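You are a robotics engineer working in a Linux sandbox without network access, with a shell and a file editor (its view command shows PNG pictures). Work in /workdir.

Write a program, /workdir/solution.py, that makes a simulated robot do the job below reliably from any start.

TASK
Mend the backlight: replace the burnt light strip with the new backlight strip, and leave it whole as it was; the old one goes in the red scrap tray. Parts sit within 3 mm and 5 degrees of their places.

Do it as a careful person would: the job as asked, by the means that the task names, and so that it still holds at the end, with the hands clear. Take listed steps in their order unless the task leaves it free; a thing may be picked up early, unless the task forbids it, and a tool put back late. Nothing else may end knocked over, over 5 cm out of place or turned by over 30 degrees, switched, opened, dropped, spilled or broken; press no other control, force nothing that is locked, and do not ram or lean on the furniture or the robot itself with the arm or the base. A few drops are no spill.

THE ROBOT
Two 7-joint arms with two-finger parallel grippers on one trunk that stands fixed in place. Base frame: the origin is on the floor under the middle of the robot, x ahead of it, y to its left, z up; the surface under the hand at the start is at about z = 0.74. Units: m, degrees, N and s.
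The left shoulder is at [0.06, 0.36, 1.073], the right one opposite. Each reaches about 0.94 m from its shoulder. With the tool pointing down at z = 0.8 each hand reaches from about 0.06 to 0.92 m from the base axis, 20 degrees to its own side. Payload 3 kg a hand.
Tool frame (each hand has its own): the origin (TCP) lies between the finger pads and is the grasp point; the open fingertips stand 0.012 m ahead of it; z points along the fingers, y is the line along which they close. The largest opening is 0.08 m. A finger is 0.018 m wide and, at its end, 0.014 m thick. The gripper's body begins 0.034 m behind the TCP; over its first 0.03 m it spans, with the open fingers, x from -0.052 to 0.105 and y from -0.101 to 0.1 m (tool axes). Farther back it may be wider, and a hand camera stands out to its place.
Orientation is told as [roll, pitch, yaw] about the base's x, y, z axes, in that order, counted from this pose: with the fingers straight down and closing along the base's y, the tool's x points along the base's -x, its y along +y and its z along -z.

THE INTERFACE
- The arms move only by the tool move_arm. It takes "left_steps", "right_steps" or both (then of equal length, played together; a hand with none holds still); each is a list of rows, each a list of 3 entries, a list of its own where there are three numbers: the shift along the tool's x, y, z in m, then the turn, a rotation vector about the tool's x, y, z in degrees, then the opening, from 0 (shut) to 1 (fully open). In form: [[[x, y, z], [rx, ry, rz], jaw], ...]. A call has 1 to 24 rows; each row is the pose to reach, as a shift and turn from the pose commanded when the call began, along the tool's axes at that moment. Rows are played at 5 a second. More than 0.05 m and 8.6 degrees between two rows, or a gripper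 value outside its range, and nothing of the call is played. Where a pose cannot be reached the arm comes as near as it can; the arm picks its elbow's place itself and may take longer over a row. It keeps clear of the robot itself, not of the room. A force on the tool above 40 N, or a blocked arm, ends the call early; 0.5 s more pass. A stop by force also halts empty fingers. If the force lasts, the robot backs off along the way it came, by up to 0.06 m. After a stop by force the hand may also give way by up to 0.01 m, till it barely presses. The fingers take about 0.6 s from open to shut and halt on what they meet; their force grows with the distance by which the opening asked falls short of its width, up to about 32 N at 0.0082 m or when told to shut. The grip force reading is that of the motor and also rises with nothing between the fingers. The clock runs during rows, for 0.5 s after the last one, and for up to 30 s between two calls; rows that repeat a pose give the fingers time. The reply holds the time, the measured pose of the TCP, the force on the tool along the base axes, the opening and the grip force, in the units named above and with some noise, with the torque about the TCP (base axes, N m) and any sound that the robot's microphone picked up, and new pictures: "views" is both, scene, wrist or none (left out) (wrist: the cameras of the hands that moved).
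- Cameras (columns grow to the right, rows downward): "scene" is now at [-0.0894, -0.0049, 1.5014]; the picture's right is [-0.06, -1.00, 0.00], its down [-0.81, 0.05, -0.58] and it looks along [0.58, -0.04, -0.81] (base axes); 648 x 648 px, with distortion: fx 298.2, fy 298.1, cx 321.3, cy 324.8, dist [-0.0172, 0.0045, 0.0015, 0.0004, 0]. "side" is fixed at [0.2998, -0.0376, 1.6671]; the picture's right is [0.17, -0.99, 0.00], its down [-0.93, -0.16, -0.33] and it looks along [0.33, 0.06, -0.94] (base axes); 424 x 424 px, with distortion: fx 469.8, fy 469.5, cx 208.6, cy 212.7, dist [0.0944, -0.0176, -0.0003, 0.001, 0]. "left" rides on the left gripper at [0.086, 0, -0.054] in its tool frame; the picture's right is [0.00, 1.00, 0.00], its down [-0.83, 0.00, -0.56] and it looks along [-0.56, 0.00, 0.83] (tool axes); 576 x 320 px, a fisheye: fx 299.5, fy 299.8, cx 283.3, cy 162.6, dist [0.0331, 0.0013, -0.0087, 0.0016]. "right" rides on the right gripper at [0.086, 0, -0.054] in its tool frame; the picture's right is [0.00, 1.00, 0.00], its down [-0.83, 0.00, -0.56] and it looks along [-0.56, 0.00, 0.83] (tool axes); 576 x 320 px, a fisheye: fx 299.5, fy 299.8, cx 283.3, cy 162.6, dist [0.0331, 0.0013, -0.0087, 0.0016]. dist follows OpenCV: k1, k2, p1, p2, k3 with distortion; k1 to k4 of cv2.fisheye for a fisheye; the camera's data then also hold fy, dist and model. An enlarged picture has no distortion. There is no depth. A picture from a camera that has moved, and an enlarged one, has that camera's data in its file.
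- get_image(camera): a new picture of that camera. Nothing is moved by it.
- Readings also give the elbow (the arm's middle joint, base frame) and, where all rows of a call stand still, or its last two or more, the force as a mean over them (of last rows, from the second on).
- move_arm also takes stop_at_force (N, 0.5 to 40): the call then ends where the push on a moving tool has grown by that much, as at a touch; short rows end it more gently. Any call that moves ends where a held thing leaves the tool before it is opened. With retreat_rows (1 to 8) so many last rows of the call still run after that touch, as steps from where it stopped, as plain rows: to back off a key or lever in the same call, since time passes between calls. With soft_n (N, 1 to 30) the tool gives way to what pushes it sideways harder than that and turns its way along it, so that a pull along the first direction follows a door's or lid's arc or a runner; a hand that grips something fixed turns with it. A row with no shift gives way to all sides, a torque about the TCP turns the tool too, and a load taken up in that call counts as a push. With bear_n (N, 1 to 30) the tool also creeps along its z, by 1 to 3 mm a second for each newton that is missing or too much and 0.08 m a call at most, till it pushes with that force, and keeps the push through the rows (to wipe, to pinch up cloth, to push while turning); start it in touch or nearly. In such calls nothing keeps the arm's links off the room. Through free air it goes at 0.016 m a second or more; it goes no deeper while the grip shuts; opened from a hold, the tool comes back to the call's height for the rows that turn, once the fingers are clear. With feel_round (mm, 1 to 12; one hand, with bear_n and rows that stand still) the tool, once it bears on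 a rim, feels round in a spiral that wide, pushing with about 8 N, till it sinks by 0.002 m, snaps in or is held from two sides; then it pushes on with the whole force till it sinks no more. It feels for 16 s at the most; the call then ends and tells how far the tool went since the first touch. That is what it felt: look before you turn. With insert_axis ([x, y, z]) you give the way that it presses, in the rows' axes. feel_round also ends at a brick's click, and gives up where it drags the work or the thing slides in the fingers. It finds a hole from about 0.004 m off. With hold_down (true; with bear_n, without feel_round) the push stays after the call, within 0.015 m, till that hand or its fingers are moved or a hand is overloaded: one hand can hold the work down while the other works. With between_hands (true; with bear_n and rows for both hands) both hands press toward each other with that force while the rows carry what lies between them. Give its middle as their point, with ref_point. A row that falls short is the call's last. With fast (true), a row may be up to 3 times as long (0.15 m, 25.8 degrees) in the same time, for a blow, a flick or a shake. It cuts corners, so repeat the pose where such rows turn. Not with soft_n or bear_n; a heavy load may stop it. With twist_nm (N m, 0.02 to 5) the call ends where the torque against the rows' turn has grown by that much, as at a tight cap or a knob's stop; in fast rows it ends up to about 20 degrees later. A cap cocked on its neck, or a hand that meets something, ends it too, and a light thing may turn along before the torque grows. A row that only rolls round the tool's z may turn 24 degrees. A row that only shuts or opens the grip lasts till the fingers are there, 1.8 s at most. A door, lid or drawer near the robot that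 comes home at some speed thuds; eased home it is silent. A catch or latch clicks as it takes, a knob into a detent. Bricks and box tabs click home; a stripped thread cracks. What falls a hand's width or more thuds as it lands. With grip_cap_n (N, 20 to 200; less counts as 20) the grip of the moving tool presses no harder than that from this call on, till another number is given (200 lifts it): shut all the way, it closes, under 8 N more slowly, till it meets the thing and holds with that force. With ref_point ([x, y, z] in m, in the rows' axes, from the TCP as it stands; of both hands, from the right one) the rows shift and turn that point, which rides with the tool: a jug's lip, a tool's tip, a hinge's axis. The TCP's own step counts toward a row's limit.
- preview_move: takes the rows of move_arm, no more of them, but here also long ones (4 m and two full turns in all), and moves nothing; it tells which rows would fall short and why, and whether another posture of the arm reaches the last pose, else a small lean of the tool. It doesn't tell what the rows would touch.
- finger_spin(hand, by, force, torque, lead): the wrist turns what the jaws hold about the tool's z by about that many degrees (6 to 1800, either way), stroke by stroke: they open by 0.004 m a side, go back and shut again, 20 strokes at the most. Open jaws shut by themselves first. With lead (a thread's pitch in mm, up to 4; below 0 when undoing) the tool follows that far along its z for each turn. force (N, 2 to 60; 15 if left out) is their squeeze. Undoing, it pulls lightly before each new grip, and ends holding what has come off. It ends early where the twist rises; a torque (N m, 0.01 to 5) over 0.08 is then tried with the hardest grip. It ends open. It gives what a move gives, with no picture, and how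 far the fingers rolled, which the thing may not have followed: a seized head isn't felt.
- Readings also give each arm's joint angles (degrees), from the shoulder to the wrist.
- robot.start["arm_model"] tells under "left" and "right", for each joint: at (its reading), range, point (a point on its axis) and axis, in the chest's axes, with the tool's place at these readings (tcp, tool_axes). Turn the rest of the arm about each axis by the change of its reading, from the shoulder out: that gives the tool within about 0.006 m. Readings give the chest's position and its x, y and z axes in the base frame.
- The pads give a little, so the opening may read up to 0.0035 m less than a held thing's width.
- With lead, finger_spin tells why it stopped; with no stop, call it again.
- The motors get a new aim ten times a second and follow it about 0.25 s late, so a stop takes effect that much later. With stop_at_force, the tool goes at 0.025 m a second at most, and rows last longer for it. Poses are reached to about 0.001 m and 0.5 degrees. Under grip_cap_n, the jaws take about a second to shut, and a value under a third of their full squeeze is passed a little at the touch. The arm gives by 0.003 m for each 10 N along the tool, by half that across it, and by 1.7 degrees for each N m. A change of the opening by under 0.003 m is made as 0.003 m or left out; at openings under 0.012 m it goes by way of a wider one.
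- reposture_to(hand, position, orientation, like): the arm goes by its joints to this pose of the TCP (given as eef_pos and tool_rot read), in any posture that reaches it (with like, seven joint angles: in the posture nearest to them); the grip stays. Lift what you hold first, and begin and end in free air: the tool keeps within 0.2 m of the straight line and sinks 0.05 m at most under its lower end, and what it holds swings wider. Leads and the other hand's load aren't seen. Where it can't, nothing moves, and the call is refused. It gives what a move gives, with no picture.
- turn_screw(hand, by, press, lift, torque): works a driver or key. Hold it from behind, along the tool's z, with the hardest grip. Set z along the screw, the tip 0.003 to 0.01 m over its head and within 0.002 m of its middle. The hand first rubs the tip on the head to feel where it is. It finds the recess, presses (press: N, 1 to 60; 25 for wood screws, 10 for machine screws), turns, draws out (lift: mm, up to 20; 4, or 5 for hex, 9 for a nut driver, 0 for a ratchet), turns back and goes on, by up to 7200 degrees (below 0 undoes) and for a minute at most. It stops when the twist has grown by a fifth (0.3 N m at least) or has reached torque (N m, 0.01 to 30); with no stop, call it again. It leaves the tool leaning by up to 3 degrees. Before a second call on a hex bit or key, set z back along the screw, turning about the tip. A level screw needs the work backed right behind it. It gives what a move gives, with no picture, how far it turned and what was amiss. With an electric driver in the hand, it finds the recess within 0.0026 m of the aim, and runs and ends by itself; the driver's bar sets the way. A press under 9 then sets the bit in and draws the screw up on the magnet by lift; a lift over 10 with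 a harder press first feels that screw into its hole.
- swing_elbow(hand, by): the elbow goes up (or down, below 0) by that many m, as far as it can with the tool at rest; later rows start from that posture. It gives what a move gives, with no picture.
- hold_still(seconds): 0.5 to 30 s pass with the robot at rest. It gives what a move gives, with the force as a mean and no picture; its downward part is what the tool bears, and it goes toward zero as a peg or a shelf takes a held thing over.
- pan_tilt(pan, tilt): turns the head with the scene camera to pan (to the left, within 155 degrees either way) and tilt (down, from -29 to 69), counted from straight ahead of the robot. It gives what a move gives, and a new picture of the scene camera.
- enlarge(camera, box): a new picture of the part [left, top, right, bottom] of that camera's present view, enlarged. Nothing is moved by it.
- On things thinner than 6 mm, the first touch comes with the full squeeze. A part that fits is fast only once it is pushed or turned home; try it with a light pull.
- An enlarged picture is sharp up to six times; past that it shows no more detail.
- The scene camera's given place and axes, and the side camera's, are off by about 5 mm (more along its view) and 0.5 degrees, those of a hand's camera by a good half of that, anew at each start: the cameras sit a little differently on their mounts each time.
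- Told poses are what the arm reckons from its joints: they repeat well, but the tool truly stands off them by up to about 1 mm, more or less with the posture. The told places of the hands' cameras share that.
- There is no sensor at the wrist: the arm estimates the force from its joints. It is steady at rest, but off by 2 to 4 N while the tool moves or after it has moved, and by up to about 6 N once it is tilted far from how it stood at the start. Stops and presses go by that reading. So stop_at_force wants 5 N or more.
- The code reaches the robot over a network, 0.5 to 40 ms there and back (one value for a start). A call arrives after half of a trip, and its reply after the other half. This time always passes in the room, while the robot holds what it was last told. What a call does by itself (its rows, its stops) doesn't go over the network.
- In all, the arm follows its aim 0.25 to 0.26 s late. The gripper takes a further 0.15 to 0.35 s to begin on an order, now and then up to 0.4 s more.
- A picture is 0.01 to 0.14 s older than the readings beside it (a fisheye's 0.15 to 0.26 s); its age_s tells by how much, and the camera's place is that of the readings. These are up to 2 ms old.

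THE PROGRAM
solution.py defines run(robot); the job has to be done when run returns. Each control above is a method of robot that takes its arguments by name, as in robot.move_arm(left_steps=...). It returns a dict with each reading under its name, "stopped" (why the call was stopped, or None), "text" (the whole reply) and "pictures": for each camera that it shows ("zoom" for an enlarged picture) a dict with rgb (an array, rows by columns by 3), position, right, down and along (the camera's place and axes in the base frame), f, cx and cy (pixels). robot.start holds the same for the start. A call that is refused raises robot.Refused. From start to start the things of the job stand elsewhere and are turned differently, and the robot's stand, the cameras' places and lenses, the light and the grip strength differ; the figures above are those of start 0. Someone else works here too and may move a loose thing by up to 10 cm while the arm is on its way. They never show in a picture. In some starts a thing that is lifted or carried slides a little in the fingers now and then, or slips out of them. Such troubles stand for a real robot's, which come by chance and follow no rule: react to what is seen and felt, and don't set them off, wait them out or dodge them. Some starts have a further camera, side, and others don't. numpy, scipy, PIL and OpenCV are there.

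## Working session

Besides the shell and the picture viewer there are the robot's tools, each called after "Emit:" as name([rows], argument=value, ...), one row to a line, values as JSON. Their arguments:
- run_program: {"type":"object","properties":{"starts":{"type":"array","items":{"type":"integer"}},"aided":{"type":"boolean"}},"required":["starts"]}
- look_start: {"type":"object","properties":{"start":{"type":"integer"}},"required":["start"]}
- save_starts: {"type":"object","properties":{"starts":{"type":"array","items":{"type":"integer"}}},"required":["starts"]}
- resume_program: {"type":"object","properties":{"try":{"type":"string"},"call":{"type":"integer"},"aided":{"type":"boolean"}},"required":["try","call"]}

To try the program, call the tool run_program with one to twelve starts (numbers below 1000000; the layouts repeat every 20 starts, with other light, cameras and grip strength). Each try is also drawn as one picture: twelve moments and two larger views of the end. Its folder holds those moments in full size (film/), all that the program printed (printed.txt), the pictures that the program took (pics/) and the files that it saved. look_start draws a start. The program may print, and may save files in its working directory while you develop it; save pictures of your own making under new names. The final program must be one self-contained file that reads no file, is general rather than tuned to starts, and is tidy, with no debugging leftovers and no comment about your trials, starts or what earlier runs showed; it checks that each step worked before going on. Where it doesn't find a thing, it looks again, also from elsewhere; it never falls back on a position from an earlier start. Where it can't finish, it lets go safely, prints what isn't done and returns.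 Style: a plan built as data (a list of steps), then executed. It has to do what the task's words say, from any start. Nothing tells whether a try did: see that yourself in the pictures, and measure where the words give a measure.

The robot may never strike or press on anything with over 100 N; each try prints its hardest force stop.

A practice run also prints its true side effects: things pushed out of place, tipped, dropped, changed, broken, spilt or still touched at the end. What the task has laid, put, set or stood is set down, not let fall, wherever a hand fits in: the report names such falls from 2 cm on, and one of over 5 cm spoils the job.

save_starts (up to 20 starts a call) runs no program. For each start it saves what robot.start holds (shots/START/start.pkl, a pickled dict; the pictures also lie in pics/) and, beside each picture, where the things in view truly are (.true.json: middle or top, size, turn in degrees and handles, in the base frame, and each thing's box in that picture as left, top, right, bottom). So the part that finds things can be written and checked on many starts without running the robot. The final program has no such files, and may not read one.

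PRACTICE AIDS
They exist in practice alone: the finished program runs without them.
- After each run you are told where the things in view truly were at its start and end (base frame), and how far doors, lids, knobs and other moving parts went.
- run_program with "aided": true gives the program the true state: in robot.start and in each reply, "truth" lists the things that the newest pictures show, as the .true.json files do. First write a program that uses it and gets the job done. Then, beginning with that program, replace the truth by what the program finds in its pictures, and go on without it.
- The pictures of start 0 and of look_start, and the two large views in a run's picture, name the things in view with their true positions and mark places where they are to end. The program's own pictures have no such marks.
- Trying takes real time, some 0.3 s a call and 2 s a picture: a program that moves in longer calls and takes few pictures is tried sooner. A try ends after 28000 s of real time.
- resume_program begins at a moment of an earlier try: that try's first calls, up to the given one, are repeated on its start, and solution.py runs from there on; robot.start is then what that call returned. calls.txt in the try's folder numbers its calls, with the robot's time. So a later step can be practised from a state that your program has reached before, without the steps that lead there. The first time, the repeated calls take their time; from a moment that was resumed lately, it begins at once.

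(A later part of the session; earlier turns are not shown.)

```bash
cd /workdir && cat src/f_arm.py
```

```text
# ---------------------------------------------------------------- the arms

class Trouble(Exception):
    """A step did not go as it should."""


class Link:
    """The robot, with its latest readings."""

    def __init__(self, robot):
        self.robot, self.readings, self.sounds = robot, robot.start, ''
        self.arms = Arm(self, 'left'), Arm(self, 'right')

    def call(self, control, **arguments):
        reply = getattr(self.robot, control)(**arguments)
        self.readings = {**self.readings, **reply}
        self.sounds += ''.join(line for line in reply['text'].splitlines() if line.startswith('heard'))
        return reply

    def lose_aims(self):
        """After a stop, the poses commanded are the measured ones."""
        for arm in self.arms:
            arm.aim, arm.samples = arm.pose, 1


class Arm:
    """One arm. aim is the pose last commanded, round which the tool sticks and slips a little."""

    def __init__(self, link, side):
        self.link, self.side = link, side
        self.out = 1 if side == 'left' else -1
        self.model = link.robot.start['arm_model'][side]
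        self.shoulder = np.add(self.model['point'][0], link.readings['chest position'])
        self.aim, self.origin, self.samples = self.pose, self.pose, 1
        self.opening = min(self.width, 0.08)
        picture = link.robot.start['pictures'][side]
        self.mount = inv(camera_frame(picture, self.pose[:3, 3])) @ View(picture).pose
        self.fix, self.board = np.eye(4), None

    def reading(self, name):
        return self.link.readings[f'{self.side}_{name}']

    @property
    def pose(self):
        return frame(*self.reading('eef_pos'), *self.reading('tool_rot')[::-1]) @ DOWN

    @property
    def width(self):
        return self.reading('gripper_width')

    @property
    def push(self):
        """The upward force on the tool."""
        return self.reading('wrist_force')[2]

    def move(self, goal, speed=0.2, rest=0, bump=False, **options):
        """Go straight to a pose. Gives the reply; its 'stopped' is set only by a touch that was asked for."""
        while True:
            self.origin, way = self.aim, gap(self.aim, goal)
            count = int(np.ceil(max(norm(way[:3]) * 5 / speed, norm(way[3:]) / (8 * DEG), 0.5)))
            played = min(count, 24 - rest)
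            shares = [k / count for k in range(1, played + 1)] + [1] * (rest if played == count else 0)
            rows = [[(way[:3] * share).tolist(), (way[3:] * share / DEG).tolist(), self.opening / 0.08] for share in shares]
            reply = self.link.call('move_arm', **{f'{self.side}_steps': rows}, **options)
            stopped = reply['stopped']
            if stopped and 'stop_at_force' in options and 'the force on the tool' in stopped:
                share = gap(self.aim, self.pose)[:3] @ way[:3] / (way[:3] @ way[:3])
                self.aim, self.samples = self.aim @ nudge(way * share), min(self.samples, 3)
                return reply
            if stopped or 'out of reach' in reply['text']:
                self.link.lose_aims()
                if bump and 'passed its limit' in str(stopped):
                    return reply
                raise Trouble(stopped or f'the {self.side} arm cannot reach')
            self.aim = self.aim @ nudge(way * played / count)
            if played == count:
                return reply

    def trail(self):
        """The poses that the tool passed on the last 40 mm of its latest move."""
        back = gap(self.pose, self.origin)
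        return [self.pose @ nudge(back * length / norm(back[:3])) for length in (0.01, 0.02, 0.03, 0.04) if length < norm(back[:3])]

    def glide(self, goal, speed=0.2, rest=0):
        """Move through free air, where the tool's reading also tells where the aim truly lies."""
        self.move(goal, speed, rest)
        self.samples = min(self.samples + 1, 10)
        self.aim = self.aim @ nudge(gap(self.aim, self.pose) / self.samples)

    def rise_to(self, height, speed=0.2):
        if self.aim[2, 3] < height:
            self.glide(raised(self.aim, height - self.aim[2, 3]), speed)

    def unfold(self, height):
        """Rise to a height, and draw away from the shoulder, near which the arm would meet itself."""
        with suppress(Trouble):
            self.rise_to(height, 0.1)
        away = (self.aim[:3, 3] - self.shoulder)[:2]
        if norm(away) < 0.37:
            self.glide(frame(*away * (0.39 / norm(away) - 1), max(height - self.aim[2, 3], 0)) @ self.aim, 0.1)

    def travel(self, goal, height):
        """Go to a pose with the empty hand, crossing at this height or over it."""
        self.rise_to(height)
        if goal[2, 3] < height:
            self.glide(raised(goal, height - goal[2, 3]))
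        self.glide(goal)

    def touch(self, goal, force=5, speed=0.008):
        """Feel the way to a pose; tells whether something was met."""
        return bool(self.move(goal, speed, stop_at_force=force)['stopped'])

    def set_jaws(self, opening):
        self.opening = opening
        for _ in range(3):
            if not self.move(self.aim, rest=1, bump=True)['stopped']:
                break

    def look(self):
        """A picture from the hand's camera, once the hand is at rest.

        The camera's place is reckoned from the tool's, so that a steady error of that reading cancels out."""
        self.link.call('hold_still', seconds=0.6)
        picture = self.link.call('get_image', camera=self.side)['pictures'][self.side]
        return View(picture, camera_frame(picture, self.pose[:3, 3]) @ self.mount @ self.fix, [self.fingers()])

    def fingers(self):
        """The fingers, as something that hides what is behind them."""
        half = self.width / MM / 2
        boxes = [box(10, *sorted((side * (half - 1), side * (half + 17))), -12, 13) for side in (-1, 1)]
        boxes += [box(12, *sorted((side * (half + 3), side * (half + 45))), -50, -8) for side in (-1, 1)]
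        return Shape(boxes), self.pose

    def links(self, angles):
        """The tool's pose and the places of the joints at these joint angles."""
        pose, joints = frame(*self.link.readings['chest position']), []
        for axis, point, turn in zip(self.model['axis'], self.model['point'], np.subtract(angles, self.model['at'])):
            joints.append(apply(pose, point))
            pose = pose @ frame(*point) @ nudge(np.r_[0, 0, 0, np.multiply(axis, turn * DEG)]) @ inv(frame(*point))
        tool = frame(*self.model['tcp'])
        tool[:3, :3] = np.transpose(self.model['tool_axes'])
        return pose @ tool, joints

    def elbow_out_angles(self, goal):
        """Joint angles that reach a pose with the elbow swung 40 degrees away from the other arm."""
        def misses(angles):
            tool, joints = self.links(angles)
            reach, elbow = joints[5] - joints[1], joints[3] - joints[1]
            left = np.cross([0, 0, 1], reach)
            swing = np.arctan2(self.out * elbow @ left, elbow @ np.cross(reach / norm(reach), left))
            return np.r_[gap(tool, goal) * [1000, 1000, 1000, 300, 300, 300], 0.2 * (swing / DEG - 40)]

        low, high = np.transpose(self.model['range'])
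        low[1] = 0
        start = [-10, 35, 40, 120, -35, 45, 20 + 0.9 * self.out * yaw_of(goal @ DOWN)]
        return least_squares(misses, start, bounds=(low + 4, high - 4)).x

    def swing(self, goal):
        """Go to a pose well above the work with the elbow out, which leaves room for the other arm."""
        orientation = Rotation.from_matrix((goal @ DOWN)[:3, :3]).as_euler('xyz', degrees=True)
        for _ in range(2):
            try:
                reply = self.link.call('reposture_to', hand=self.side, position=goal[:3, 3].tolist(),
                                       orientation=orientation.tolist(), like=self.elbow_out_angles(goal).tolist())
            except self.link.robot.Refused:
                self.glide(goal)
                continue
            if reply['stopped']:
                self.link.lose_aims()
                raise Trouble(reply['stopped'])
            self.aim, self.samples = goal, 10
            return
```

```bash
cd /workdir && cat src/c_view.py src/d_fit.py src/e_spot.py
```

```text
# ---------------------------------------------------------------- pictures

def camera_frame(picture, origin):
    """The pose with the axes of a picture's camera and this origin."""
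    axes = Rotation.from_matrix(np.transpose([picture['right'], picture['down'], picture['along']]))
    return nudge(np.r_[origin, axes.as_rotvec()])


class View:
    """A picture and its camera, at the told pose unless a better one is known.

    fingers is what of the robot shows in the picture, as a list of (shape, pose)."""

    def __init__(self, picture, pose=None, fingers=()):
        self.rgb, self.fingers = picture['rgb'].astype(np.float32), list(fingers)
        self.pose = camera_frame(picture, picture['position']) if pose is None else pose
        self.focal = np.array([picture['f'], picture.get('fy', picture['f'])])
        self.centre = np.array([picture['cx'], picture['cy']])
        self.model, self.dist = picture.get('model'), picture.get('dist')

    @property
    def eye(self):
        return self.pose[:3, 3]

    def project(self, points):
        """Pixels of points in the base frame; far outside the picture for what is behind the lens."""
        local = apply(inv(self.pose), points)
        flat = local[..., :2] / np.maximum(local[..., 2:], 1e-4)
        radius = np.maximum(norm(flat, axis=-1, keepdims=True), 1e-9)
        if self.model == 'fisheye':
            angle = np.arctan(radius)
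            flat = flat * angle * np.polyval([*self.dist[::-1], 1], angle ** 2) / radius
        elif self.model:
            k1, k2, p1, p2, k3 = self.dist
            x, y, r2 = flat[..., :1], flat[..., 1:], np.minimum(radius ** 2, 4)
            flat = flat * np.polyval([k3, k2, k1, 1], r2) + np.concatenate(
                [2 * p1 * x * y + p2 * (r2 + 2 * x * x), p1 * (r2 + 2 * y * y) + 2 * p2 * x * y], -1)
        return np.where(local[..., 2:] > 0.005, flat * self.focal + self.centre, -1e4)

    def shows(self, pixels, margin=0):
        limit = np.array(self.rgb.shape[1::-1]) - 1 - margin
        return ((pixels >= margin) & (pixels <= limit)).all(-1)

    def sees(self, points, things):
        """Which of the points are in the picture and not hidden by things, a list of (shape, pose)."""
        seen = self.shows(self.project(points), 3)
        for shape, pose in self.fingers + things:
            seen[seen] = ~shape.hides(apply(inv(pose), self.eye), apply(inv(pose), points[seen]))
        return seen


def sample(image, pixels):
    """The image's values at an array of rows by columns of pixel places."""
    return cv2.remap(image, pixels.astype(np.float32), None, cv2.INTER_CUBIC, borderMode=cv2.BORDER_REPLICATE)


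# ---------------------------------------------------------------- fitting shapes to pictures

class Edges:
    """The edges of a group of shapes that a view shows, as points in the group's own axes.

    group and blockers are lists of (shape, pose): in the group's axes, and in the base frame."""

    def __init__(self, view, group, pose, blockers, voids=False):
        self.view = view
        rows = []
        for shape, place in group:
            eye = apply(inv(pose @ place), view.eye)
            for segments, signed in ((shape.outline(eye), 0), (shape.rims, 1), (shape.voids * voids, -1)):
                for start, end in (apply(place, segment) for segment in segments):
                    count = int(np.ceil(norm(end - start) / (6 * MM)))
                    step = (end - start) / count
                    rows += [[*(start + (k + 0.5) * step), *step, signed] for k in range(count)]
        rows = np.array(rows)
        seen = view.sees(apply(pose, rows[:, :3]), blockers + [(shape, pose @ place) for shape, place in group])
        self.points, steps, self.signed, self.void = rows[seen, :3], rows[seen, 3:6], rows[seen, 6:] != 0, rows[seen, 6:] < 0
        self.crosswise = np.abs(steps[:, 1]) < 0.7 * norm(steps, axis=1)
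        spread = np.linspace(-0.45, 0.45, 9)[:, None]
        self.runs = view.project(apply(pose, self.points[:, None] + steps[:, None] * spread))
        along = self.runs[:, -1] - self.runs[:, 0]
        self.normals = along[:, ::-1] * [1, -1] / (norm(along, axis=1, keepdims=True) + 1e-9)
        self.places = np.sum(self.runs[:, 4] * self.normals, 1)
        self.weights = np.zeros(len(self.points))

    def contrast(self, reach):
        """The picture's contrast across each edge point, from -reach to reach in half pixels."""
        offsets = np.arange(-reach - 0.5, reach + 0.6, 0.5)
        if not len(self.points):
            return np.zeros((0, len(offsets) - 2))
        pixels = self.runs[:, :, None] + offsets[:, None] * self.normals[:, None, None]
        colours = sample(self.view.rgb, pixels.reshape(-1, len(offsets), 2)).reshape(*pixels.shape[:3], 3).mean(1)
        change = colours[:, 2:] - colours[:, :-2]
        wrong_way = self.signed & (change[..., 0] < 0)
        gain = np.maximum(1, 120 / (35 + colours[:, 1:-1].mean(2)))
        return norm(change, axis=2) * gain * ~wrong_way * self.view.shows(pixels[:, 4, 1:-1], 1)

    def match(self, reach):
        """Tie each point to the clearest edge of the picture near it, and weigh it by that edge's contrast."""
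        contrast = self.contrast(reach + 0.5)
        left, mid, right = contrast[:, :-2], contrast[:, 1:-1], contrast[:, 2:]
        offsets = np.arange(-reach, reach + 0.1, 0.5)
        merit = np.where((mid > left) & (mid >= right), mid, 0) * np.exp(-(offsets / reach) ** 2)
        best = np.arange(len(mid)), merit.argmax(1)
        bend = np.minimum(left[best] - 2 * mid[best] + right[best], -1e-6)
        found = merit[best] > 0
        self.places = self.places + found * (offsets[best[1]] + 0.25 * (left[best] - right[best]) / bend)
        self.weights = found * np.clip((mid[best] - 5) / 30, 0, 1) ** 0.5
        return self

    def misses(self, pose):
        """By how many pixels the points miss their places if the group has this pose."""
        return np.sum(self.view.project(apply(pose, self.points)) * self.normals, 1) - self.places

    def rates(self, pose):
        """How the misses change as the pose shifts and turns, one row for each of the six ways."""
        return np.array([self.misses(pose @ nudge(step)) - self.misses(pose) for step in np.eye(6) * 1e-5]) / 1e-5

    def hits(self, pose):
        """Which of the points lie on a clear edge."""
        return (self.weights > 0.4) & (np.abs(self.misses(pose)) < 1)

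    def best_near(self, pose, spread):
        """The pose within twice the spread that lays most points on contrast."""
        reach = 30
        contrast = self.contrast(reach)
        merit = np.pad(np.where(self.void, -0.7, 1) * contrast / (contrast + 60), ((0, 0), (1, 1)))
        middle = frame(*self.points.mean(0)) if len(merit) else np.eye(4)
        moved = lambda step: pose @ middle @ nudge(step) @ inv(middle)
        rates = np.array([self.misses(moved(step)) / 1e-4 for step in np.eye(6) * 1e-4])
        grain = spread_of(0.4, 0.4, 1, 0.7, 0.3) * max(1, (self.view.eye[2] - pose[2, 3]) / 0.2)
        counts = np.minimum(2 * spread / grain, 16).astype(int)
        steps = np.stack(np.meshgrid(*[np.linspace(-2 * s, 2 * s, 2 * n + 1) if n else [0] for s, n in zip(spread, counts)]),
                         -1).reshape(-1, 6)
        rows = np.arange(len(merit))
        scores = [merit[rows, np.clip(np.rint(2 * (part @ rates + reach) + 1), 0, 4 * reach + 2).astype(int)].sum(1)
                  for part in np.array_split(steps, 1 + len(steps) // 3000)]
        return moved(steps[np.argmax(np.concatenate(scores) - 0.1 * np.sum((steps / spread) ** 2, 1))])


def spread_of(x, y, z, tilt, turn, roll=None):
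    """How far a pose may be off, from mm and degrees."""
    return np.array([x * MM, y * MM, z * MM, tilt * DEG, (tilt if roll is None else roll) * DEG, turn * DEG])


def fit(view, group, guess, spread, blockers):
    """The pose near the guess at which the group's edges lie on the picture's, and the share that do."""
    pose = Edges(view, group, guess, blockers, voids=True).best_near(guess, spread)
    for reach in (3, 2, 1.5):
        edges = Edges(view, group, pose, blockers).match(reach)
        rates = edges.rates(pose)
        for _ in range(6):
            misses = edges.misses(pose)
            weighted = rates * edges.weights ** 2 / (0.6 ** 2 + misses ** 2)
            pose = pose @ nudge(np.linalg.solve(weighted @ rates.T + np.diag(spread ** -2.0),
                                                gap(pose, guess) / spread ** 2 - weighted @ misses))
    return pose, edges.hits(pose).sum() / max(len(edges.points), 6)


def ends_show(view, shape, pose, blockers):
    """Whether a fitted shape ends where it should: its sides fit just as well when it has slid along them."""
    edges = Edges(view, [(shape, np.eye(4))], pose, blockers).match(1.5)
    return 2 * edges.hits(pose)[edges.crosswise].sum() >= edges.crosswise.sum()


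def calibrate(views, group, guess):
    """The true pose of a hand's camera in the axes of its supposed one, and the group's pose, from several views."""
    spread = np.r_[spread_of(3, 3, 3, 0.3, 0.3), spread_of(20, 20, 0.1, 0.05, 5)]
    poses = [fit(view, group, guess, spread_of(5, 5, 4, 0.3, 1), [])[0] for view in views]
    edges = [Edges(view, group, pose, []).match(2) for view, pose in zip(views, poses)]

    def costs(x):
        fix, pose = nudge(x[:6] * spread[:6]), guess @ nudge(x[6:] * spread[6:])
        seen_as = [view.pose @ inv(view.pose @ fix) @ pose for view in views]
        return np.concatenate([0.3 * e.weights * (e.misses(a) - e.misses(b)) for e, a, b in zip(edges, seen_as, poses)] + [x])

    x = least_squares(costs, np.zeros(12)).x * spread
    return nudge(x[:6]), guess @ nudge(x[6:])


# ---------------------------------------------------------------- spotting shapes by their colour
# Colours are logarithms of red over green, of blue over green and of brightness, less those of the green board.

COLOURS = dict(board=(0, 0, 0), shade=(0, 0, -0.5), table=(0.15, 0.29, 0.2), grey=(0.32, 0.13, 0.1), white=(0.33, 0.11, 0.78),
               black=(0.35, 0.13, -0.6), slate=(0.33, 0.11, -0.2), tan=(0.4, -0.14, 0.63), red=(1.18, 0, -0.2),
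               blue=(0.03, 0.29, 0.42))
CELL = 2 * MM


def likeness(view, names):
    """For each pixel, how surely it has one of the named colours."""
    red, green, blue = cv2.split(np.log(cv2.GaussianBlur(view.rgb, (0, 0), 0.7) + 8))
    tones = np.dstack([red - green, blue - green, (red + green + blue) / 3])
    board = (red < green - 0.15) & (blue < green) & (red + blue < 2 * green - 0.35)
    tones -= np.median(tones[board], 0) if board.mean() > 0.005 else (-0.33, -0.13, 4.6)
    distances = np.sum(((tones[:, :, None] - list(COLOURS.values())) / (0.1, 0.1, 0.3)) ** 2, 3)
    odds = np.exp(distances.min(2, keepdims=True) - distances)
    return (odds @ np.isin(list(COLOURS), names) / odds.sum(2)).astype(np.float32)


def spot(view, shape, near, things, reach=0.15):
    """The level pose within reach of near, and at its height, where the shape shows best; and how well, from 0 to 1.

    What other things hide is left out, and so are those of its colour. Of its two ways round, it gives the nearer."""
    names, half_x, half_y, height = shape.patch
    count = int((np.hypot(half_x, half_y) + 12) * MM / CELL)
    cells = np.moveaxis(np.mgrid[-count:count + 1, -count:count + 1], 0, -1) * CELL / MM
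    steps = np.arange(-reach - count * CELL, reach + count * CELL, CELL)
    places = near[:3, 3] + np.stack(np.meshgrid(steps, steps, height * MM, indexing='ij'), -1)[:, :, 0]
    alike = [(other, pose) for other, pose in things if other.patch[0][0] == names[0]]
    seen = view.sees(places, things) & view.sees(2 * places - view.eye, alike)
    signal = (sample(likeness(view, names), view.project(places)) - 0.5) * cv2.erode(seen.astype(np.uint8), np.ones((5, 5)))
    farness = np.hypot(steps[:, None], steps)
    farness = 0.4 * farness + (farness > reach)
    found = []
    for yaw in yaw_of(near) + (np.arange(-90, 90, 1.5) if half_y > half_x else np.zeros(1)):
        outside = np.max(np.abs(cells @ frame(yaw=yaw)[:2, :2]) - (half_x, half_y), -1)
        core = np.clip(0.5 - outside / 2, 0, 1)
        border = np.clip(4.5 - outside / 2, 0, 1) - core
        scores = cv2.filter2D(signal, -1, core / core.sum() - border / border.sum(), borderType=cv2.BORDER_CONSTANT)
        best = np.unravel_index(np.argmax(scores - farness), scores.shape)
        found.append((scores[best] - farness[best], frame(*places[best][:2], near[2, 3], yaw), scores[best]))
    return max(found, key=lambda entry: entry[0])[1:]


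def yellowness(view, pose, points):
    """How yellow the view is at most of these points, given in mm in the axes of a pose."""
    colours = sample(view.rgb, view.project(apply(pose, np.array([points]) * MM)))[0] + 8
    return np.median(np.log(colours[:, 0] / colours[:, 2]))


def plug_ahead(view, pose):
    """The pose of a strip, turned if need be so that the end with the tan plug lies at its +y."""
    plug = [(x, y, 10) for x in (-3, 0, 3) for y in (121, 124, 127)]
    return max((pose, pose @ frame(yaw=180)), key=lambda way: yellowness(view, way, plug))
```

```bash
cd /workdir && sed -n 1,350p src/g_job.py
```

```text
# ---------------------------------------------------------------- the parts

@dataclass(eq=False)
class Kind:
    """What parts of one kind have in common. Lengths in m."""
    shape: Shape
    width: float            # between the fingers
    entry: float            # how high over its seat it stays if it misses
    inside: float           # the height under which it has found its way in
    snap: float             # the hardest push that may be needed to snap it on; 0 if it is only laid in
    viewpoint: np.ndarray   # the tool's pose for a close look, in the axes of its grip
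    play: np.ndarray        # how far it may sit off its usual place in the fingers, if the hand's camera can tell
    pecks: list             # shifts along its x and y, in mm, to try when it misses its seat
    dig: float = 0.0        # how much deeper than usual the fingers feel for one whose height is unsure
    droop: float = 0.0      # how far it may hang down unseen
    leans: tuple = ()       # for a toppled one: how the hand leans to grip it, and to let it go so that it stands

    def doubt(self, shift, height, slope, turn):
        """A spread for a loose one, in mm and degrees; that of a support pin has no turns."""
        share = 0.01 if self.shape is CAP else 1
        return spread_of(shift, shift, height, slope * share, turn * share, 0.1)


ACROSS = [(0, 0), (0, 0), (1, 0), (-1, 0)]
AROUND = [(0, 0), (0, 1.2), (0, -1.2), (1.2, 0), (-1.2, 0)]
SHORT_OF = [(-0.4, 0), (-0.4, 0), (0, 1), (0, -1), (-1.2, 0), (0.8, 0)]
LONG = Kind(LONG_BAR, 0.012, 0.009, 0.0065, 38, frame(0.08, 0, -0.06), spread_of(0.5, 0.1, 0.3, 1.5, 0.5, 0.2), ACROSS)
SHORT = Kind(SHORT_BAR, 0.012, 0.009, 0.0065, 38, frame(0.02, 0, -0.05), spread_of(0.5, 2, 0.3, 1.5, 0.5, 0.2), ACROSS)
SHEET = Kind(DIFFUSER, 0.004, 0.014, 0.003, 0, frame(-0.04, 0, -0.06), None, SHORT_OF, 0.016, 0.03)
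PIN_CAP = Kind(CAP, 0.0125, 0.0065, 0.0053, 16, frame(-0.056, 0, -0.07), None, AROUND, -0.002)
TOPPLED = [replace(PIN_CAP, shape=toppled_cap(way), snap=0, dig=0, leans=(42, -22)[::way]) for way in (1, -1)]
LIGHT = Kind(STRIP, 0.0165, 0.008, 0.003, 0, frame(0.02, 0, -0.05), spread_of(0.8, 1.5, 1.5, 1.5, 0.5, 0.5), AROUND)


@dataclass(eq=False)
class Part:
    name: str
    kind: Kind
    arm: Arm                    # the arm that handles it
    grip: np.ndarray            # the tool's pose in the part's axes
    seat: np.ndarray = None     # its pose in the pan's axes
    park: np.ndarray = None     # where it waits, in the axes of the pan as first found
    hold: tuple = None          # where the other hand holds the pan down meanwhile: x, y, z
    offset: float = 0.0         # how far from its grip it is pulled off, to leave room for that hand
    pose: np.ndarray = None     # where it lies; None while it is seated or carried
    in_hand: np.ndarray = None  # its pose in the tool's axes while it is carried
    astray: bool = False        # whether its place, on the board or in the fingers, is unsure
    trail: list = ()            # the poses that it passed just before it slipped out of the fingers


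def grip_for(arm, x, y, z):
    """A grip across a part's x, with the camera on the arm's own side. y counts toward that side."""
    return frame(x, y * arm.out, z, -90 * arm.out) @ DOWN


# ---------------------------------------------------------------- the job

BOARD = 0.748               # about how high the board is, till it has been felt
BOARD_EDGES = (-0.197, -0.477), (0.135, 0.41)       # in the axes of the pan as first found
ATTEMPTS = 8                # at each step
CARRY = 0.049               # a carried part's foot over the board: just clear of the closed pan
CLEAR = 0.085               # an empty hand over the board
OPEN = 0.024                # the fingers on their way to a part
CAP_GRIP = 0, 0, 0.013      # in a support pin's axes
SOLES = np.array([(x, side * (12 + out), 12 - (out > 16) * (16 + (out - 16) / 0.6))     # their underside, with a margin
                  for x in range(-10, 11, 2) for side in (-1, 1) for out in range(0, 35, 2)]) * MM
LOOKOUTS = [(0, 0, 0), (0, 0, 90), (0, 0.12, 0), (0, -0.12, 0), (0.12, 0, 0), (-0.12, 0, 0), (0, 0.3, 0), (0, -0.3, 0)]
SHIFTS = sorted(itertools.product(np.arange(-20, 21) * 0.006, np.arange(-25, 26) * 0.012), key=norm)


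class Job:
    def __init__(self, robot):
        self.link = Link(robot)
        self.left, self.right = left, right = self.link.arms
        self.pan = self.bench = self.tray = self.rests = frame(0.6, 0, BOARD)
        self.bars = [
            Part('right rim bar', SHORT, right, grip_for(right, 0, 0, 0.0127), frame(0, -0.15125, 0.0313, -90),
                 frame(-0.105, -0.39), (0, 0.005, 0.0285)),
            Part('left rim bar', SHORT, left, grip_for(left, 0, 0, 0.0127), frame(0, 0.15125, 0.0313, 90),
                 frame(-0.144, 0.09), (0, -0.005, 0.0285)),
            Part('near rim bar', LONG, right, grip_for(right, 0, 0, 0.0127), frame(-0.09125, 0, 0.0313),
                 frame(-0.144, -0.14), (-0.04, 0.065, 0.0285), 0.065),
            Part('far rim bar', LONG, right, grip_for(right, 0, 0, 0.0127), frame(0.09125, 0, 0.0313),
                 frame(-0.182, -0.03), (0.03, 0.065, 0.0285), 0.065)]
        self.diffuser = Part('diffuser', SHEET, right, grip_for(right, -0.0895, 0, 0.0152), frame(z=0.027), frame(0.04, -0.34))
        self.caps = [Part('left support pin', PIN_CAP, left, grip_for(left, *CAP_GRIP), park=frame(-0.182, 0.16)),
                     Part('right support pin', PIN_CAP, right, grip_for(right, *CAP_GRIP), park=frame(-0.098, -0.23))]
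        self.burnt = Part('burnt strip', LIGHT, left, grip_for(left, 0, 0.026, 0.0085))
        self.new = Part('new strip', LIGHT, left, self.burnt.grip)
        self.parts = self.bars + [self.diffuser] + self.caps + [self.burnt, self.new]
        self.row = None

    # ---- what stands where

    @property
    def board(self):
        return self.bench[2, 3]

    def other(self, arm):
        return self.right if arm is self.left else self.left

    def seated(self, part):
        return part.pose is None and part.in_hand is None and part.seat is not None

    def at_seat(self, part):
        """Whether a part is in its seat or right over it."""
        if part.seat is None:
            return False
        way = gap(self.pan @ part.seat, self.place_of(part))
        return norm(way[:2]) < 0.007 and (part.kind is PIN_CAP or abs(way[5]) < 2 * DEG)

    def place_of(self, part):
        if part.in_hand is not None:
            return part.arm.pose @ part.in_hand
        return self.pan @ part.seat if self.seated(part) else part.pose

    def placed(self, *but):
        """The parts whose place is known, as a list of (shape, pose)."""
        places = [(part, self.place_of(part)) for part in self.parts if part not in but and not part.astray]
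        return [(part.kind.shape, pose) for part, pose in places if pose is not None]

    def fittings(self, shape, places):
        """What stays in the other rows of the open pan: a shape at some (y, z) of each, in the pan's axes."""
        rows = [] if self.seated(self.diffuser) else [x for x in ROWS if x != self.row]
        return [(shape, frame(x * MM, y * MM, z * MM)) for x in rows for y, z in places]

    def surroundings(self, part):
        """All that is known to stand on the board, but for this part."""
        inside = self.fittings(STRIP, [(0, 9)]) + self.fittings(CAP, [(y, 11) for y in PINS])
        return (self.placed(part) + [(shape, self.pan @ pose) for shape, pose in inside]
                + [(PAN, self.pan), (TRAY, self.tray), (RESTS, self.rests)])

    def on_board(self, points):
        flat = apply(inv(self.bench), points)[..., :2]
        return np.all((flat > BOARD_EDGES[0]) & (flat < BOARD_EDGES[1]))

    def is_free(self, part, points):
        """Whether these points lie over all that surrounds a part."""
        return np.all(relief(points, self.surroundings(part), 0) < points[:, 2] + 0.0015)

    def has_room(self, part, pose):
        """Whether the open fingers can get round a part that lies at this pose."""
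        return self.is_free(part, apply(pose @ part.grip, SOLES))

    def room_near(self, part, pose, sliding=False):
        """The nearest place to a pose, if any, where a part can lie and be gripped; with sliding, one that it can slide to."""
        feet = apply(pose, part.kind.shape.feet)
        for x, y in SHIFTS:
            place, shares = frame(x, y) @ pose, np.linspace(1, 0.25, 7 if sliding else 1)
            if (self.on_board(feet + (x, y, 0)) and self.has_room(part, place)
                    and all(self.is_free(part, feet + (x * share, y * share, 0)) for share in shares)):
                return place
        return None

    def fit_pan(self, arm, view, spread):
        """Measure the pan by its edges, its pins and, from high enough, its bars; tells whether it showed."""
        bars = [bar for bar in self.bars if self.seated(bar) and view.eye[2] > self.board + 0.15]
        group = [(PAN, np.eye(4))] + [(bar.kind.shape, bar.seat) for bar in bars] + self.fittings(CAP, [(y, 11) for y in PINS])
        pose, support = fit(view, group, self.pan, spread, self.placed(*bars))
        if support > 0.7:
            self.pan = level(pose, arm.board)
        return support > 0.7

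    def fit_part(self, part, view, guess, spread):
        return fit(view, [(part.kind.shape, np.eye(4))], guess, spread, self.placed(part) + [(PAN, self.pan)])

    # ---- looking

    def over_pan(self, arm, x, y, z, turn=90):
        """A tool pose in the pan's axes. y counts toward the arm's side; turn brings the camera round to that side."""
        return self.pan @ frame(x, y * arm.out, z, -turn * arm.out) @ DOWN

    def go_home(self, arm):
        home = self.bench @ frame(-0.02, 0.32 * arm.out, 0.17, -90 * arm.out) @ DOWN
        if norm(gap(arm.aim, home)) > 0.02:
            arm.travel(home, self.board + CLEAR)
            arm.swing(home)

    def overlook(self, arm, place, turn):
        """A view of a place from high above: by this arm, or by the other one if the place is well on that side.

        With no turn, the picture's width lies along the length of what has that place."""
        if (place[1, 3] - self.bench[1, 3]) * arm.out < -0.15:
            arm = self.other(arm)
        self.go_home(self.other(arm))
        turn = (turn - arm.out * yaw_of(place) + 45) % 180 - 45
        goal = frame(*place[:2, 3], self.board + 0.28, -turn * arm.out) @ frame(-0.05) @ DOWN
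        goal[0, 3] = min(goal[0, 3], self.bench[0, 3] + 0.05)
        reach = goal[:2, 3] - arm.shoulder[:2]
        goal[:2, 3] = arm.shoulder[:2] + reach * np.clip(norm(reach), 0.35, 0.72) / norm(reach)
        arm.travel(goal, self.board + CLEAR)
        return arm.look()

    def locate(self, name, shape, arm, near):
        """Look for a thing from above, first where it should be, then round about. Gives the view and the pose."""
        for x, y, turn in LOOKOUTS:
            centre = frame(x, y) @ near
            for _ in range(2):
                view = self.overlook(arm, centre, turn)
                pose, score = spot(view, shape, centre, [])
                if score < 0.25 or norm(gap(centre, pose)[:2]) < 0.04:
                    break
                centre = frame(*pose[:3, 3], yaw_of(near))
            if score > 0.45:
                return view, pose
        raise Trouble(f'the {name} is not to be seen')

    def resting(self, part, pose):
        """The poses in which a part may have come to rest at a place: on what is there, in its seat or half in it."""
        things, places, seats = self.surroundings(part), [pose], []
        way = np.full(6, np.inf) if part.seat is None else gap(self.pan @ part.seat, pose)
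        if part is self.diffuser:
            things.append((LEDGE, self.pan))
            shifts = [(0, 0.004, -0.004) if abs(shift) < 0.012 else (shift,) for shift in way[:2]]
            places += [self.pan @ frame(x, y) for x, y in itertools.product(*shifts) if abs(way[5]) < 5 * DEG]
        elif norm(way[:2]) < 0.015:
            seats = [self.pan @ part.seat]
        return [settle(part.kind.shape, place, things, self.board) for place in places] + seats

    def candidates(self, part, view, centre):
        """Where a part that is astray may lie: by its colour if that shows, else by where it was lost."""
        shape, things = part.kind.shape, self.surroundings(part)
        spots = [spot(view, shape, level(centre, self.board + height), things) for height in (0, 0.015, 0.03, 0.045)]
        spots = [plug_ahead(view, pose) if shape is STRIP else pose for pose, score in spots if score > 0.45]
        rests = [rest for pose in spots if self.on_board(pose[:3, 3])
                 for rest in self.resting(part, pose) if abs(rest[2, 3] - pose[2, 3]) < 0.012]
        return rests or [rest for pose in [part.pose, *part.trail] for rest in self.resting(part, pose)]

    def track_down(self, part):
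        """Look for a part that is astray, first where it was lost, then round about. Gives the likely poses."""
        shape, spread = part.kind.shape, part.kind.doubt(4, 0.5, 1, 2)
        twins = [(other, pose) for other, pose in self.surroundings(part) if other.patch[0] == shape.patch[0]]
        for x, y, turn in LOOKOUTS:
            centre = frame(x, y) @ part.pose
            view = self.overlook(part.arm, centre, turn)
            fits = [self.fit_part(part, view, guess, spread) for guess in self.candidates(part, view, centre)]
            poses = [pose for pose, support in sorted(fits, key=lambda result: -result[1])
                     if support > 0.6 and np.mean(relief(apply(pose, shape.feet), twins, 0) > 0) < 0.4]
            if poses:
                return poses + self.resting(part, poses[0])
        raise Trouble(f'the {part.name} is not to be seen')

    def take_turn(self, arm):
        """Send the other arm away, and measure the pan with this one."""
        self.pan, self.bench = level(self.pan, arm.board), level(self.bench, arm.board)
        x, y, turn = (-0.025, 0.065, 45) if self.seated(self.diffuser) else (0, 0.11, 90)
        for _ in range(3):
            self.go_home(self.other(arm))
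            arm.travel(self.over_pan(arm, x, y, 0.125, turn), self.board + CLEAR)
            if self.fit_pan(arm, arm.look(), spread_of(3, 3, 0.2, 0.03, 1.2)):
                return
            view, self.pan = self.locate('pan', PAN if self.seated(self.diffuser) else OPEN_PAN, arm, self.pan)
            self.fit_pan(arm, view, spread_of(6, 6, 0.2, 0.03, 2))
        raise Trouble('the pan cannot be measured')

    # ---- handling one part

    def grip_on(self, part):
        return part.grip @ frame(part.offset if self.at_seat(part) else 0)

    def close_on(self, part, dig=0.0):
        """Come down on a part that is under the open hand, and grip it."""
        arm, grip = part.arm, self.place_of(part) @ self.grip_on(part)
        arm.glide(raised(grip, 0.022))
        if arm.touch(raised(grip, max(-dig, 0)), 10, 0.025):
            if arm.pose[2, 3] > grip[2, 3] + max(dig, 0.007):
                raise Trouble(f'something is in the way of gripping the {part.name}')
        elif dig > 0 and not arm.touch(raised(grip, -dig)):
            raise Trouble(f'the {part.name} is not to be felt')
        arm.set_jaws(0)
        if abs(arm.width - part.kind.width) > 0.002:
            raise Trouble(f'the {part.name} is not between the fingers')

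    def take_along(self, part, gripped_at):
        """From now on the gripped part rides with the hand."""
        grip = self.grip_on(part)
        x, _, z = gap(self.place_of(part) @ grip, gripped_at)[:3]
        part.in_hand, part.pose, part.trail = inv(grip @ frame(x, 0, z)), None, ()

    def rest_on_pan(self, arm, x, y, z):
        """Touch the pan with shut fingers, leaning toward the shoulder for reach. Gives the push read in free air."""
        place = self.pan @ frame(x, y, z + 0.0128)
        away = (place[:3, 3] - arm.shoulder) * [1, 1, 0]
        lean = np.cross(away / norm(away), [0, 0, 1]) * np.interp(norm(away), [0.6, 0.8], [7, 12]) * DEG
        goal = frame(*place[:3, 3]) @ nudge(np.r_[0, 0, 0, lean]) @ frame(yaw=yaw_of(place) - 90 * arm.out) @ DOWN
        arm.opening = 0
        arm.swing(frame(0, 0.06 * arm.out, 0.08) @ goal)
        arm.glide(raised(goal, 0.03))
        arm.glide(raised(goal, 0.006), 0.06, rest=2)
        free = arm.push
        if not arm.touch(raised(goal, -0.006), 6):
            raise Trouble('there is nothing to hold down')
        return free

    def pull_off(self, part):
        """Pull a gripped push fit off the pan, while the other hand holds that down as hard as it needs."""
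        arm, helper = part.arm, self.other(part.arm)
        unloaded = self.rest_on_pan(helper, *part.hold)
        gripped_at, start, free = arm.pose, arm.pose[2, 3], arm.push
        self.link.sounds = ''
        for _ in range(45):
            rise, pull, press = arm.pose[2, 3] - start, free - arm.push, helper.push - unloaded
            if 'pop' in self.link.sounds or rise > 0.008 and pull < 3:
                self.take_along(part, gripped_at)
                helper.move(raised(helper.pose, 0.02), 0.05, bump=True)
                return self.go_home(helper)
            if rise > 0.018:
                break
            if press < 8 or rise > 0.0015 and press < min(2 * pull + 6, 32):
                helper.move(raised(helper.aim, -0.001), 0.01, rest=2, bump=True)
            else:
                arm.move(raised(arm.aim, 0.001), 0.005, rest=1, bump=True)
        arm.move(raised(arm.aim, start - arm.aim[2, 3]), 0.015)
        raise Trouble(f'the {part.name} does not come off')

    def take_out(self, part):
        """Grip a part that is in its seat, and free it."""
        arm = part.arm
        arm.opening = OPEN
        above = raised(self.place_of(part) @ self.grip_on(part), 0.08)
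        if part.kind.snap:
            arm.swing(above)
            self.close_on(part)
            self.pull_off(part)
        else:
            arm.travel(above, self.board + CLEAR)
            self.close_on(part)
            self.take_along(part, arm.pose)

    def fit_toppled(self, cap, view, near):
        """The likeliest way in which a support pin lies on its side near a pose: kind, pose and support."""
        fits = []
        for kind, yaw in itertools.product(TOPPLED, range(-120, 60, 15)):
            guess = settle(kind.shape, frame(*near[:3, 3], yaw), self.surroundings(cap), self.board)
            fits.append((kind, *fit(view, [(kind.shape, np.eye(4))], guess, spread_of(2.5, 2.5, 0.5, 0.1, 4), [(PAN, self.pan)])))
        return max(fits, key=lambda result: result[2])

    def hand_over(self, cap, arm):
        cap.arm, cap.grip = arm, grip_for(arm, *CAP_GRIP)

    def measure(self, part):
        """Measure from close by where a loose part lies. A toppled support pin goes to the arm that can stand it up."""
        arm, part.kind = part.arm, PIN_CAP if part in self.caps else part.kind
        guesses = self.track_down(part) if part.astray else [part.pose]
        spread = part.kind.doubt(3, 0.5, 0.5, 1) if part.astray else part.kind.doubt(3, 0.2, 0.1, 1.5)
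        self.go_home(self.other(arm))
        arm.opening = OPEN
        arm.travel(level(guesses[0]) @ part.grip @ part.kind.viewpoint, self.board + CLEAR)
```

```bash
cd /workdir && sed -n 350,690p src/g_job.py
```

```text
        arm.travel(level(guesses[0]) @ part.grip @ part.kind.viewpoint, self.board + CLEAR)
        view = arm.look()
        pose, support = max((self.fit_part(part, view, guess, spread) for guess in guesses), key=lambda result: result[1])
        if part in self.caps and support < 0.9:
            lying = self.fit_toppled(part, view, pose)
            if lying[2] > max(support + 0.1, 0.6):
                (part.kind, pose, support), part.astray = lying, True
        if support < 0.5 or not (part.astray or ends_show(view, part.kind.shape, pose, self.placed(part) + [(PAN, self.pan)])):
            part.astray = True
            raise Trouble(f'the {part.name} is not where it was')
        part.pose = pose if part.astray else level(pose)
        if part.kind.leans and arm is not self.diffuser.arm:
            self.hand_over(part, self.diffuser.arm)
            self.measure(part)

    def drag(self, part, place):
        """Press on a part with shut fingers, and slide it to a place."""
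        arm, shift = part.arm, (place - part.pose)[:2, 3]
        height = relief(np.zeros((1, 3)), [(part.kind.shape, np.eye(4))], 0)[0]
        top = level(part.pose) @ frame(z=height + 0.012) @ DOWN
        arm.opening = 0
        arm.travel(raised(top, 0.012), self.board + CLEAR)
        arm.touch(raised(top, -0.006), 6)
        arm.move(frame(*shift * (1 + 0.004 / max(norm(shift), MM))) @ arm.aim, 0.03, bump=True, bear_n=8)
        self.link.lose_aims()
        part.pose, part.trail = frame(*shift) @ part.pose, ()

    def make_room(self, part):
        """See that the fingers can get round a loose part: by another way of gripping it, or by sliding it clear."""
        for turn in sorted(range(-90, 90, 15), key=abs) if part.kind is PIN_CAP else [0]:
            if self.has_room(part, raised(part.pose @ frame(yaw=turn), 0.002)):
                part.pose = part.pose @ frame(yaw=turn)
                return
        place = self.room_near(part, raised(part.pose, 0.002), sliding=True)
        if place is not None:
            self.drag(part, place)
            raise Trouble(f'the {part.name} had to be slid clear first')

    def pick_up(self, part):
        """Grip a loose part. One that was astray stays so till it has been set down neatly."""
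        self.measure(part)
        arm, rough, part.astray = part.arm, part.astray, True
        if part.kind.snap and self.at_seat(part):
            part.pose = self.pan @ part.seat
            self.take_out(part)
        else:
            self.make_room(part)
            if part.park is None:
                part.park = inv(self.bench) @ level(part.pose)
            arm.glide(raised(part.pose @ part.grip, 0.05))
            self.close_on(part, part.kind.dig * rough)
            self.take_along(part, arm.pose)
        part.astray = rough
        if rough:
            arm.glide(raised(arm.aim, 0.02), 0.04)

    def check_hold(self, part):
        """Make sure that a carried part is still in the fingers, and measure how it sits there. Gives the view."""
        view = part.arm.look()
        if part.arm.width < part.kind.width - 0.002:
            raise Trouble(f'the {part.name} has left the fingers')
        if part.kind.play is not None:
            held, slid = (self.fit_part(part, view, raised(self.place_of(part), -slide), part.kind.play) for slide in (0, 0.005))
            pose, support = slid if slid[1] > held[1] + 0.1 else held
            if support > 0.5:
                part.in_hand = inv(part.arm.pose) @ pose
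            else:
                part.astray = True
        return view

    def bring(self, part, pose, speed=0.1):
        part.arm.glide(pose @ inv(part.in_hand), speed)

    def lift(self, part):
        """Lift a carried part just clear of the pan. Gives whether it had to rise."""
        sag = 0.15 * abs(part.in_hand[0, 3]) if part in self.bars else part.kind.droop
        here, height = part.arm.aim @ part.in_hand, self.board + CARRY + sag + 0.025 * part.astray
        low = here[2, 3] < height - 0.002
        if low:
            self.bring(part, level(here, height), 0.05)
        return low

    def carry(self, part, goal):
        """Bring a carried part over its goal. Gives the view from there."""
        if self.lift(part):
            self.check_hold(part)
            self.lift(part)
        self.bring(part, level(goal, (part.arm.aim @ part.in_hand)[2, 3]))
        return self.check_hold(part)

    def let_go(self, part, pose):
        """Open the fingers from a part, which then lies at this pose or, with none, is seated."""
        part.pose, part.in_hand = pose, None
        part.arm.set_jaws(OPEN)
        part.arm.glide(raised(part.arm.aim, 0.03), 0.08)

    def set_down(self, part, goal):
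        """Lower a carried part to a pose under it till it touches, and let it go."""
        arm = part.arm
        self.bring(part, level(goal, self.board + CARRY - 0.005), 0.05)
        if not arm.touch(raised(goal, 0.008) @ inv(part.in_hand), 10, 0.025):
            arm.touch(raised(goal, -0.012) @ inv(part.in_hand))
        part.astray = self.place_of(part)[2, 3] > goal[2, 3] + 0.008
        self.let_go(part, level(self.place_of(part), goal[2, 3]))

    def stand_up(self, cap):
        """Lay a toppled support pin on the parked diffuser, where the hand has room to lean, and tip it upright there."""
        arm, place = cap.arm, level(self.diffuser.pose) @ frame(0, -0.015, 0.002)
        self.carry(cap, place)
        self.set_down(cap, place)
        cap.astray = True
        for lean, opening in zip(cap.kind.leans, (0, OPEN)):
            goal = raised(cap.pose @ cap.grip, 0.002) @ frame(pitch=lean)
            arm.glide(raised(goal, 0.03))
            arm.glide(raised(goal, 0.008), 0.05)
            arm.touch(raised(goal, -0.004))
            arm.move(raised(arm.aim, 0.001), 0.02, bump=True)
            arm.set_jaws(opening)
            arm.glide(raised(arm.aim, 0.03), 0.05)
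        self.pick_up(cap)
        if cap.kind.leans:
            raise Trouble(f'the {cap.name} does not stay upright')

    def push_home(self, part):
        """Press a push fit on till it snaps; tells whether it did."""
        arm = part.arm
        free = arm.push
        for _ in range(14):
            if 'snap' in self.link.sounds or arm.push - free > part.kind.snap:
                break
            if arm.move(raised(arm.aim, -0.0015), 0.008, rest=1, bump=True)['stopped']:
                break
        return 'snap' in self.link.sounds

    def peck(self, part, goal):
        """Lower a carried part to a pose under it; tells whether it went home there."""
        arm, kind = part.arm, part.kind
        self.bring(part, raised(goal, max(kind.entry + 0.007, self.place_of(part)[2, 3] - goal[2, 3] - 0.02)), 0.05)
        self.bring(part, raised(goal, kind.entry + 0.002), 0.015)
        self.link.sounds, width = '', arm.width
        arm.touch(raised(goal, -0.003) @ inv(part.in_hand), 6, 0.007)
        entered = (self.place_of(part) @ part.grip)[2, 3] - (goal @ part.grip)[2, 3] < kind.inside
        if kind.snap:
            return 'snap' in self.link.sounds or entered and self.push_home(part)
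        return entered and arm.width < width + 0.0002       # one that is caught at its far side pries the jaws apart

    def seat_part(self, part):
        """Bring a carried part into its seat."""
        arm = part.arm
        aside = frame(0.014 * np.sign(inv(part.seat)[0, 3])) if part in self.bars else np.eye(4)
        for x, y in part.kind.pecks:
            view = self.carry(part, self.pan @ part.seat @ aside)
            if part.astray:
                raise Trouble(f'the {part.name} sits askew in the fingers')
            if part is not self.diffuser and not self.fit_pan(arm, view, spread_of(1, 1, 0.2, 0.03, 0.3)):
                raise Trouble('the pan is not where it was')
            if self.peck(part, self.pan @ part.seat @ frame(x * MM, y * MM)):
                arm.move(raised(arm.aim, arm.pose[2, 3] - arm.aim[2, 3]), 0.02, bump=True)
                return self.let_go(part, None)
        raise Trouble(f'the {part.name} does not go into its seat')

    def feel_diffuser(self, arm, x, y, turn):
        """Touch the diffuser with shut fingers. Gives how high the board is if the diffuser lies flat in the pan."""
        arm.opening = 0
        arm.travel(self.over_pan(arm, x, y, 0.07, turn), self.board + CLEAR)
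        if not arm.touch(raised(arm.aim, -0.06), 6):
            raise Trouble('the diffuser is not to be felt')
        return arm.pose[2, 3] - 0.0408

    # ---- the steps; each one goes on from whatever state an attempt before it has left

    def survey(self):
        """With the arms aside, find the pan, the tray and the new strip roughly with the head's camera."""
        for arm in (self.left, self.right):
            arm.opening = 0
            arm.glide(frame(0.45, 0.45 * arm.out, 1.0) @ DOWN)
        for pan, tilt in ((0, 50), (-25, 45), (25, 45)):
            view = View(self.link.call('pan_tilt', pan=pan, tilt=tilt)['pictures']['scene'])
            pose, score = spot(view, PAN, frame(0.6, 0, BOARD), [], 0.5)
            if score > 0.6:
                self.pan = self.bench = pose
                break
        self.tray = spot(view, TRAY, self.pan @ frame(yaw=90), [], 0.55)[0]
        self.new.pose = spot(view, STRIP, self.pan @ frame(z=0.01, yaw=90), [(PAN, self.pan)], 0.5)[0]

    def calibrate_camera(self, arm):
        """Feel how high the closed pan is, then learn the camera's true place from three views of it."""
        self.pan = self.locate('pan', PAN, arm, self.pan)[1]
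        self.go_home(self.other(arm))
        self.pan = level(self.pan, self.feel_diffuser(arm, -0.02, 0.07, 0))
        arm.fix, views = np.eye(4), []
        for x, y, turn in ((-0.04, 0.05, 0), (0, 0.11, 90), (0.03, 0.07, 175)):
            arm.travel(self.over_pan(arm, x, y, 0.15, turn), self.board + CLEAR)
            views.append(arm.look())
        group = [(bar.kind.shape, bar.seat) for bar in self.bars]
        pose, support = fit(views[1], group, self.pan, spread_of(8, 8, 3, 0.1, 2), [])
        if support < 0.5:
            raise Trouble('the pan is not where it was')
        arm.fix, pose = calibrate(views, group, level(pose, self.pan[2, 3]))
        self.pan = self.bench = level(pose)
        arm.board = self.board
        self.take_turn(arm)

    def find_new_strip(self):
        view, pose = self.locate('new strip', STRIP, self.new.arm, level(self.new.pose, self.board + 0.01))
        self.new.pose = self.rests = plug_ahead(view, pose)

    def set_aside(self, part):
        if self.seated(part):
            self.take_turn(part.arm)
            self.take_out(part)
        elif part.astray and part.in_hand is None:
            self.pick_up(part)
        if part.in_hand is None:
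            return
        if part.kind.leans:
            self.stand_up(part)
        goal = self.room_near(part, self.bench @ part.park)
        if goal is None:
            raise Trouble(f'there is no room for the {part.name}')
        self.carry(part, goal)
        self.set_down(part, goal)
        if part in self.caps:
            self.hand_over(part, self.link.arms[self.caps.index(part)])

    def find_burnt_strip(self):
        """The burnt strip is the one that has yellowed."""
        for turn in (90, 0):
            view = self.overlook(self.left, self.pan, turn)
            tints = [yellowness(view, self.pan, [(x, y, 11) for y in (-84, -78, -72, 16, 26, 36)]) for x in ROWS]
            if max(tints) > np.median(tints) + 0.05:
                break
        else:
            raise Trouble('no strip looks burnt')
        self.row = x = ROWS[np.argmax(tints)]
        self.burnt.seat = self.new.seat = frame(x * MM, 0, 0.009)
        for cap, y, lens in zip(self.caps, PINS, (-52, 104)):
            cap.seat, cap.hold = frame(x * MM, y * MM, 0.011), (x * MM, lens * MM, 0.0155)

    def scrap(self, part):
        """Lay a part in the tray, and make sure that it lies inside."""
        if part.in_hand is not None:
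            (self.set_aside if part.astray else self.seat_part)(part)
        self.tray = self.locate('tray', TRAY, part.arm, level(self.tray, self.board))[1]
        goal = raised(self.tray, 0.004)
        part.park = inv(self.bench) @ goal
        if self.seated(part):
            self.take_turn(part.arm)
            self.take_out(part)
        else:
            self.pick_up(part)
        if fit(self.carry(part, goal), [(TRAY, np.eye(4))], self.tray, spread_of(3, 3, 1, 0.1, 1), self.placed())[1] < 0.5:
            raise Trouble('the tray is not where it was')
        self.set_down(part, goal)
        view, self.tray = self.locate('tray', TRAY, part.arm, self.tray)
        pose, score = spot(view, STRIP, raised(self.tray, 0.004), [(STRIP, self.new.pose)])
        ends = apply(inv(self.tray) @ pose, [(0, -0.132, 0), (0, 0.132, 0)])
        if score < 0.4 or np.any(np.abs(ends[:, :2]) > (0.036, 0.152)):
            part.astray = True
            raise Trouble(f'the {part.name} is not in the tray')

    def put_in(self, part):
        if part.in_hand is not None or part.astray and part.park is not None:
            self.set_aside(part)
        if not self.seated(part):
            self.take_turn(part.arm)
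            self.pick_up(part)
            self.seat_part(part)
        if part is self.diffuser and self.feel_diffuser(part.arm, 0, 0, 90) > self.board + 0.0035:
            part.pose, part.astray = self.pan @ part.seat, True
            raise Trouble('the diffuser does not lie flat')

    def finish(self):
        """Look the closed pan over, and draw both hands back."""
        self.take_turn(self.right)
        self.go_home(self.right)

    def plan(self):
        """The steps of the job: what each is for, its action and that action's arguments."""
        return ([('find the things', self.survey)]
                + [(f'calibrate the {arm.side} camera', self.calibrate_camera, arm) for arm in (self.right, self.left)]
                + [('find the new strip', self.find_new_strip)]
                + [(f'take off the {part.name}', self.set_aside, part) for part in self.bars + [self.diffuser]]
                + [('find the burnt strip', self.find_burnt_strip)]
                + [(f'take off the {cap.name}', self.set_aside, cap) for cap in self.caps]
                + [('scrap the burnt strip', self.scrap, self.burnt)]
                + [(f'put in the {part.name}', self.put_in, part)
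                   for part in [self.new] + self.caps[::-1] + [self.diffuser] + self.bars[::-1]]
                + [('look the backlight over', self.finish)])

    # ---- when something goes wrong

    def stand_back(self):
        """Note a part that has left the fingers, and lift the hands that carry nothing out of the work."""
        self.link.call('hold_still', seconds=1)
        for part in self.parts:
            if part.in_hand is not None and part.arm.width < part.kind.width - 0.002:
                part.trail = [level(pose @ part.in_hand) for pose in part.arm.trail()]
                part.pose, part.in_hand, part.astray = level(self.place_of(part)), None, True
        for arm in (self.left, self.right):
            if not any(part.arm is arm and part.in_hand is not None for part in self.parts):
                if arm.width > 0.002:
                    arm.set_jaws(OPEN)
                arm.unfold(self.board + CLEAR)

    def carry_out(self, name, action, *arguments):
        """Do a step, starting it anew when it goes wrong; tells whether it got done."""
        for attempt in range(ATTEMPTS):
            try:
                if attempt:
                    self.stand_back()
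                action(*arguments)
                return True
            except (Trouble, self.link.robot.Refused) as trouble:
                print(f'Could not {name}: {trouble}.')
        return False

    def give_up(self):
        """Set down what is held, and draw the hands back."""
        self.stand_back()
        for part in self.parts:
            if part.in_hand is not None:
                self.set_aside(part)
        for arm in (self.left, self.right):
            arm.rise_to(self.board + 2 * CLEAR)


def run(robot):
    job = Job(robot)
    steps = job.plan()
    while steps and job.carry_out(*steps[0]):
        steps.pop(0)
    if steps:
        job.carry_out('let go', job.give_up)
        print('Not done:', '; '.join(name for name, *_ in steps))
```

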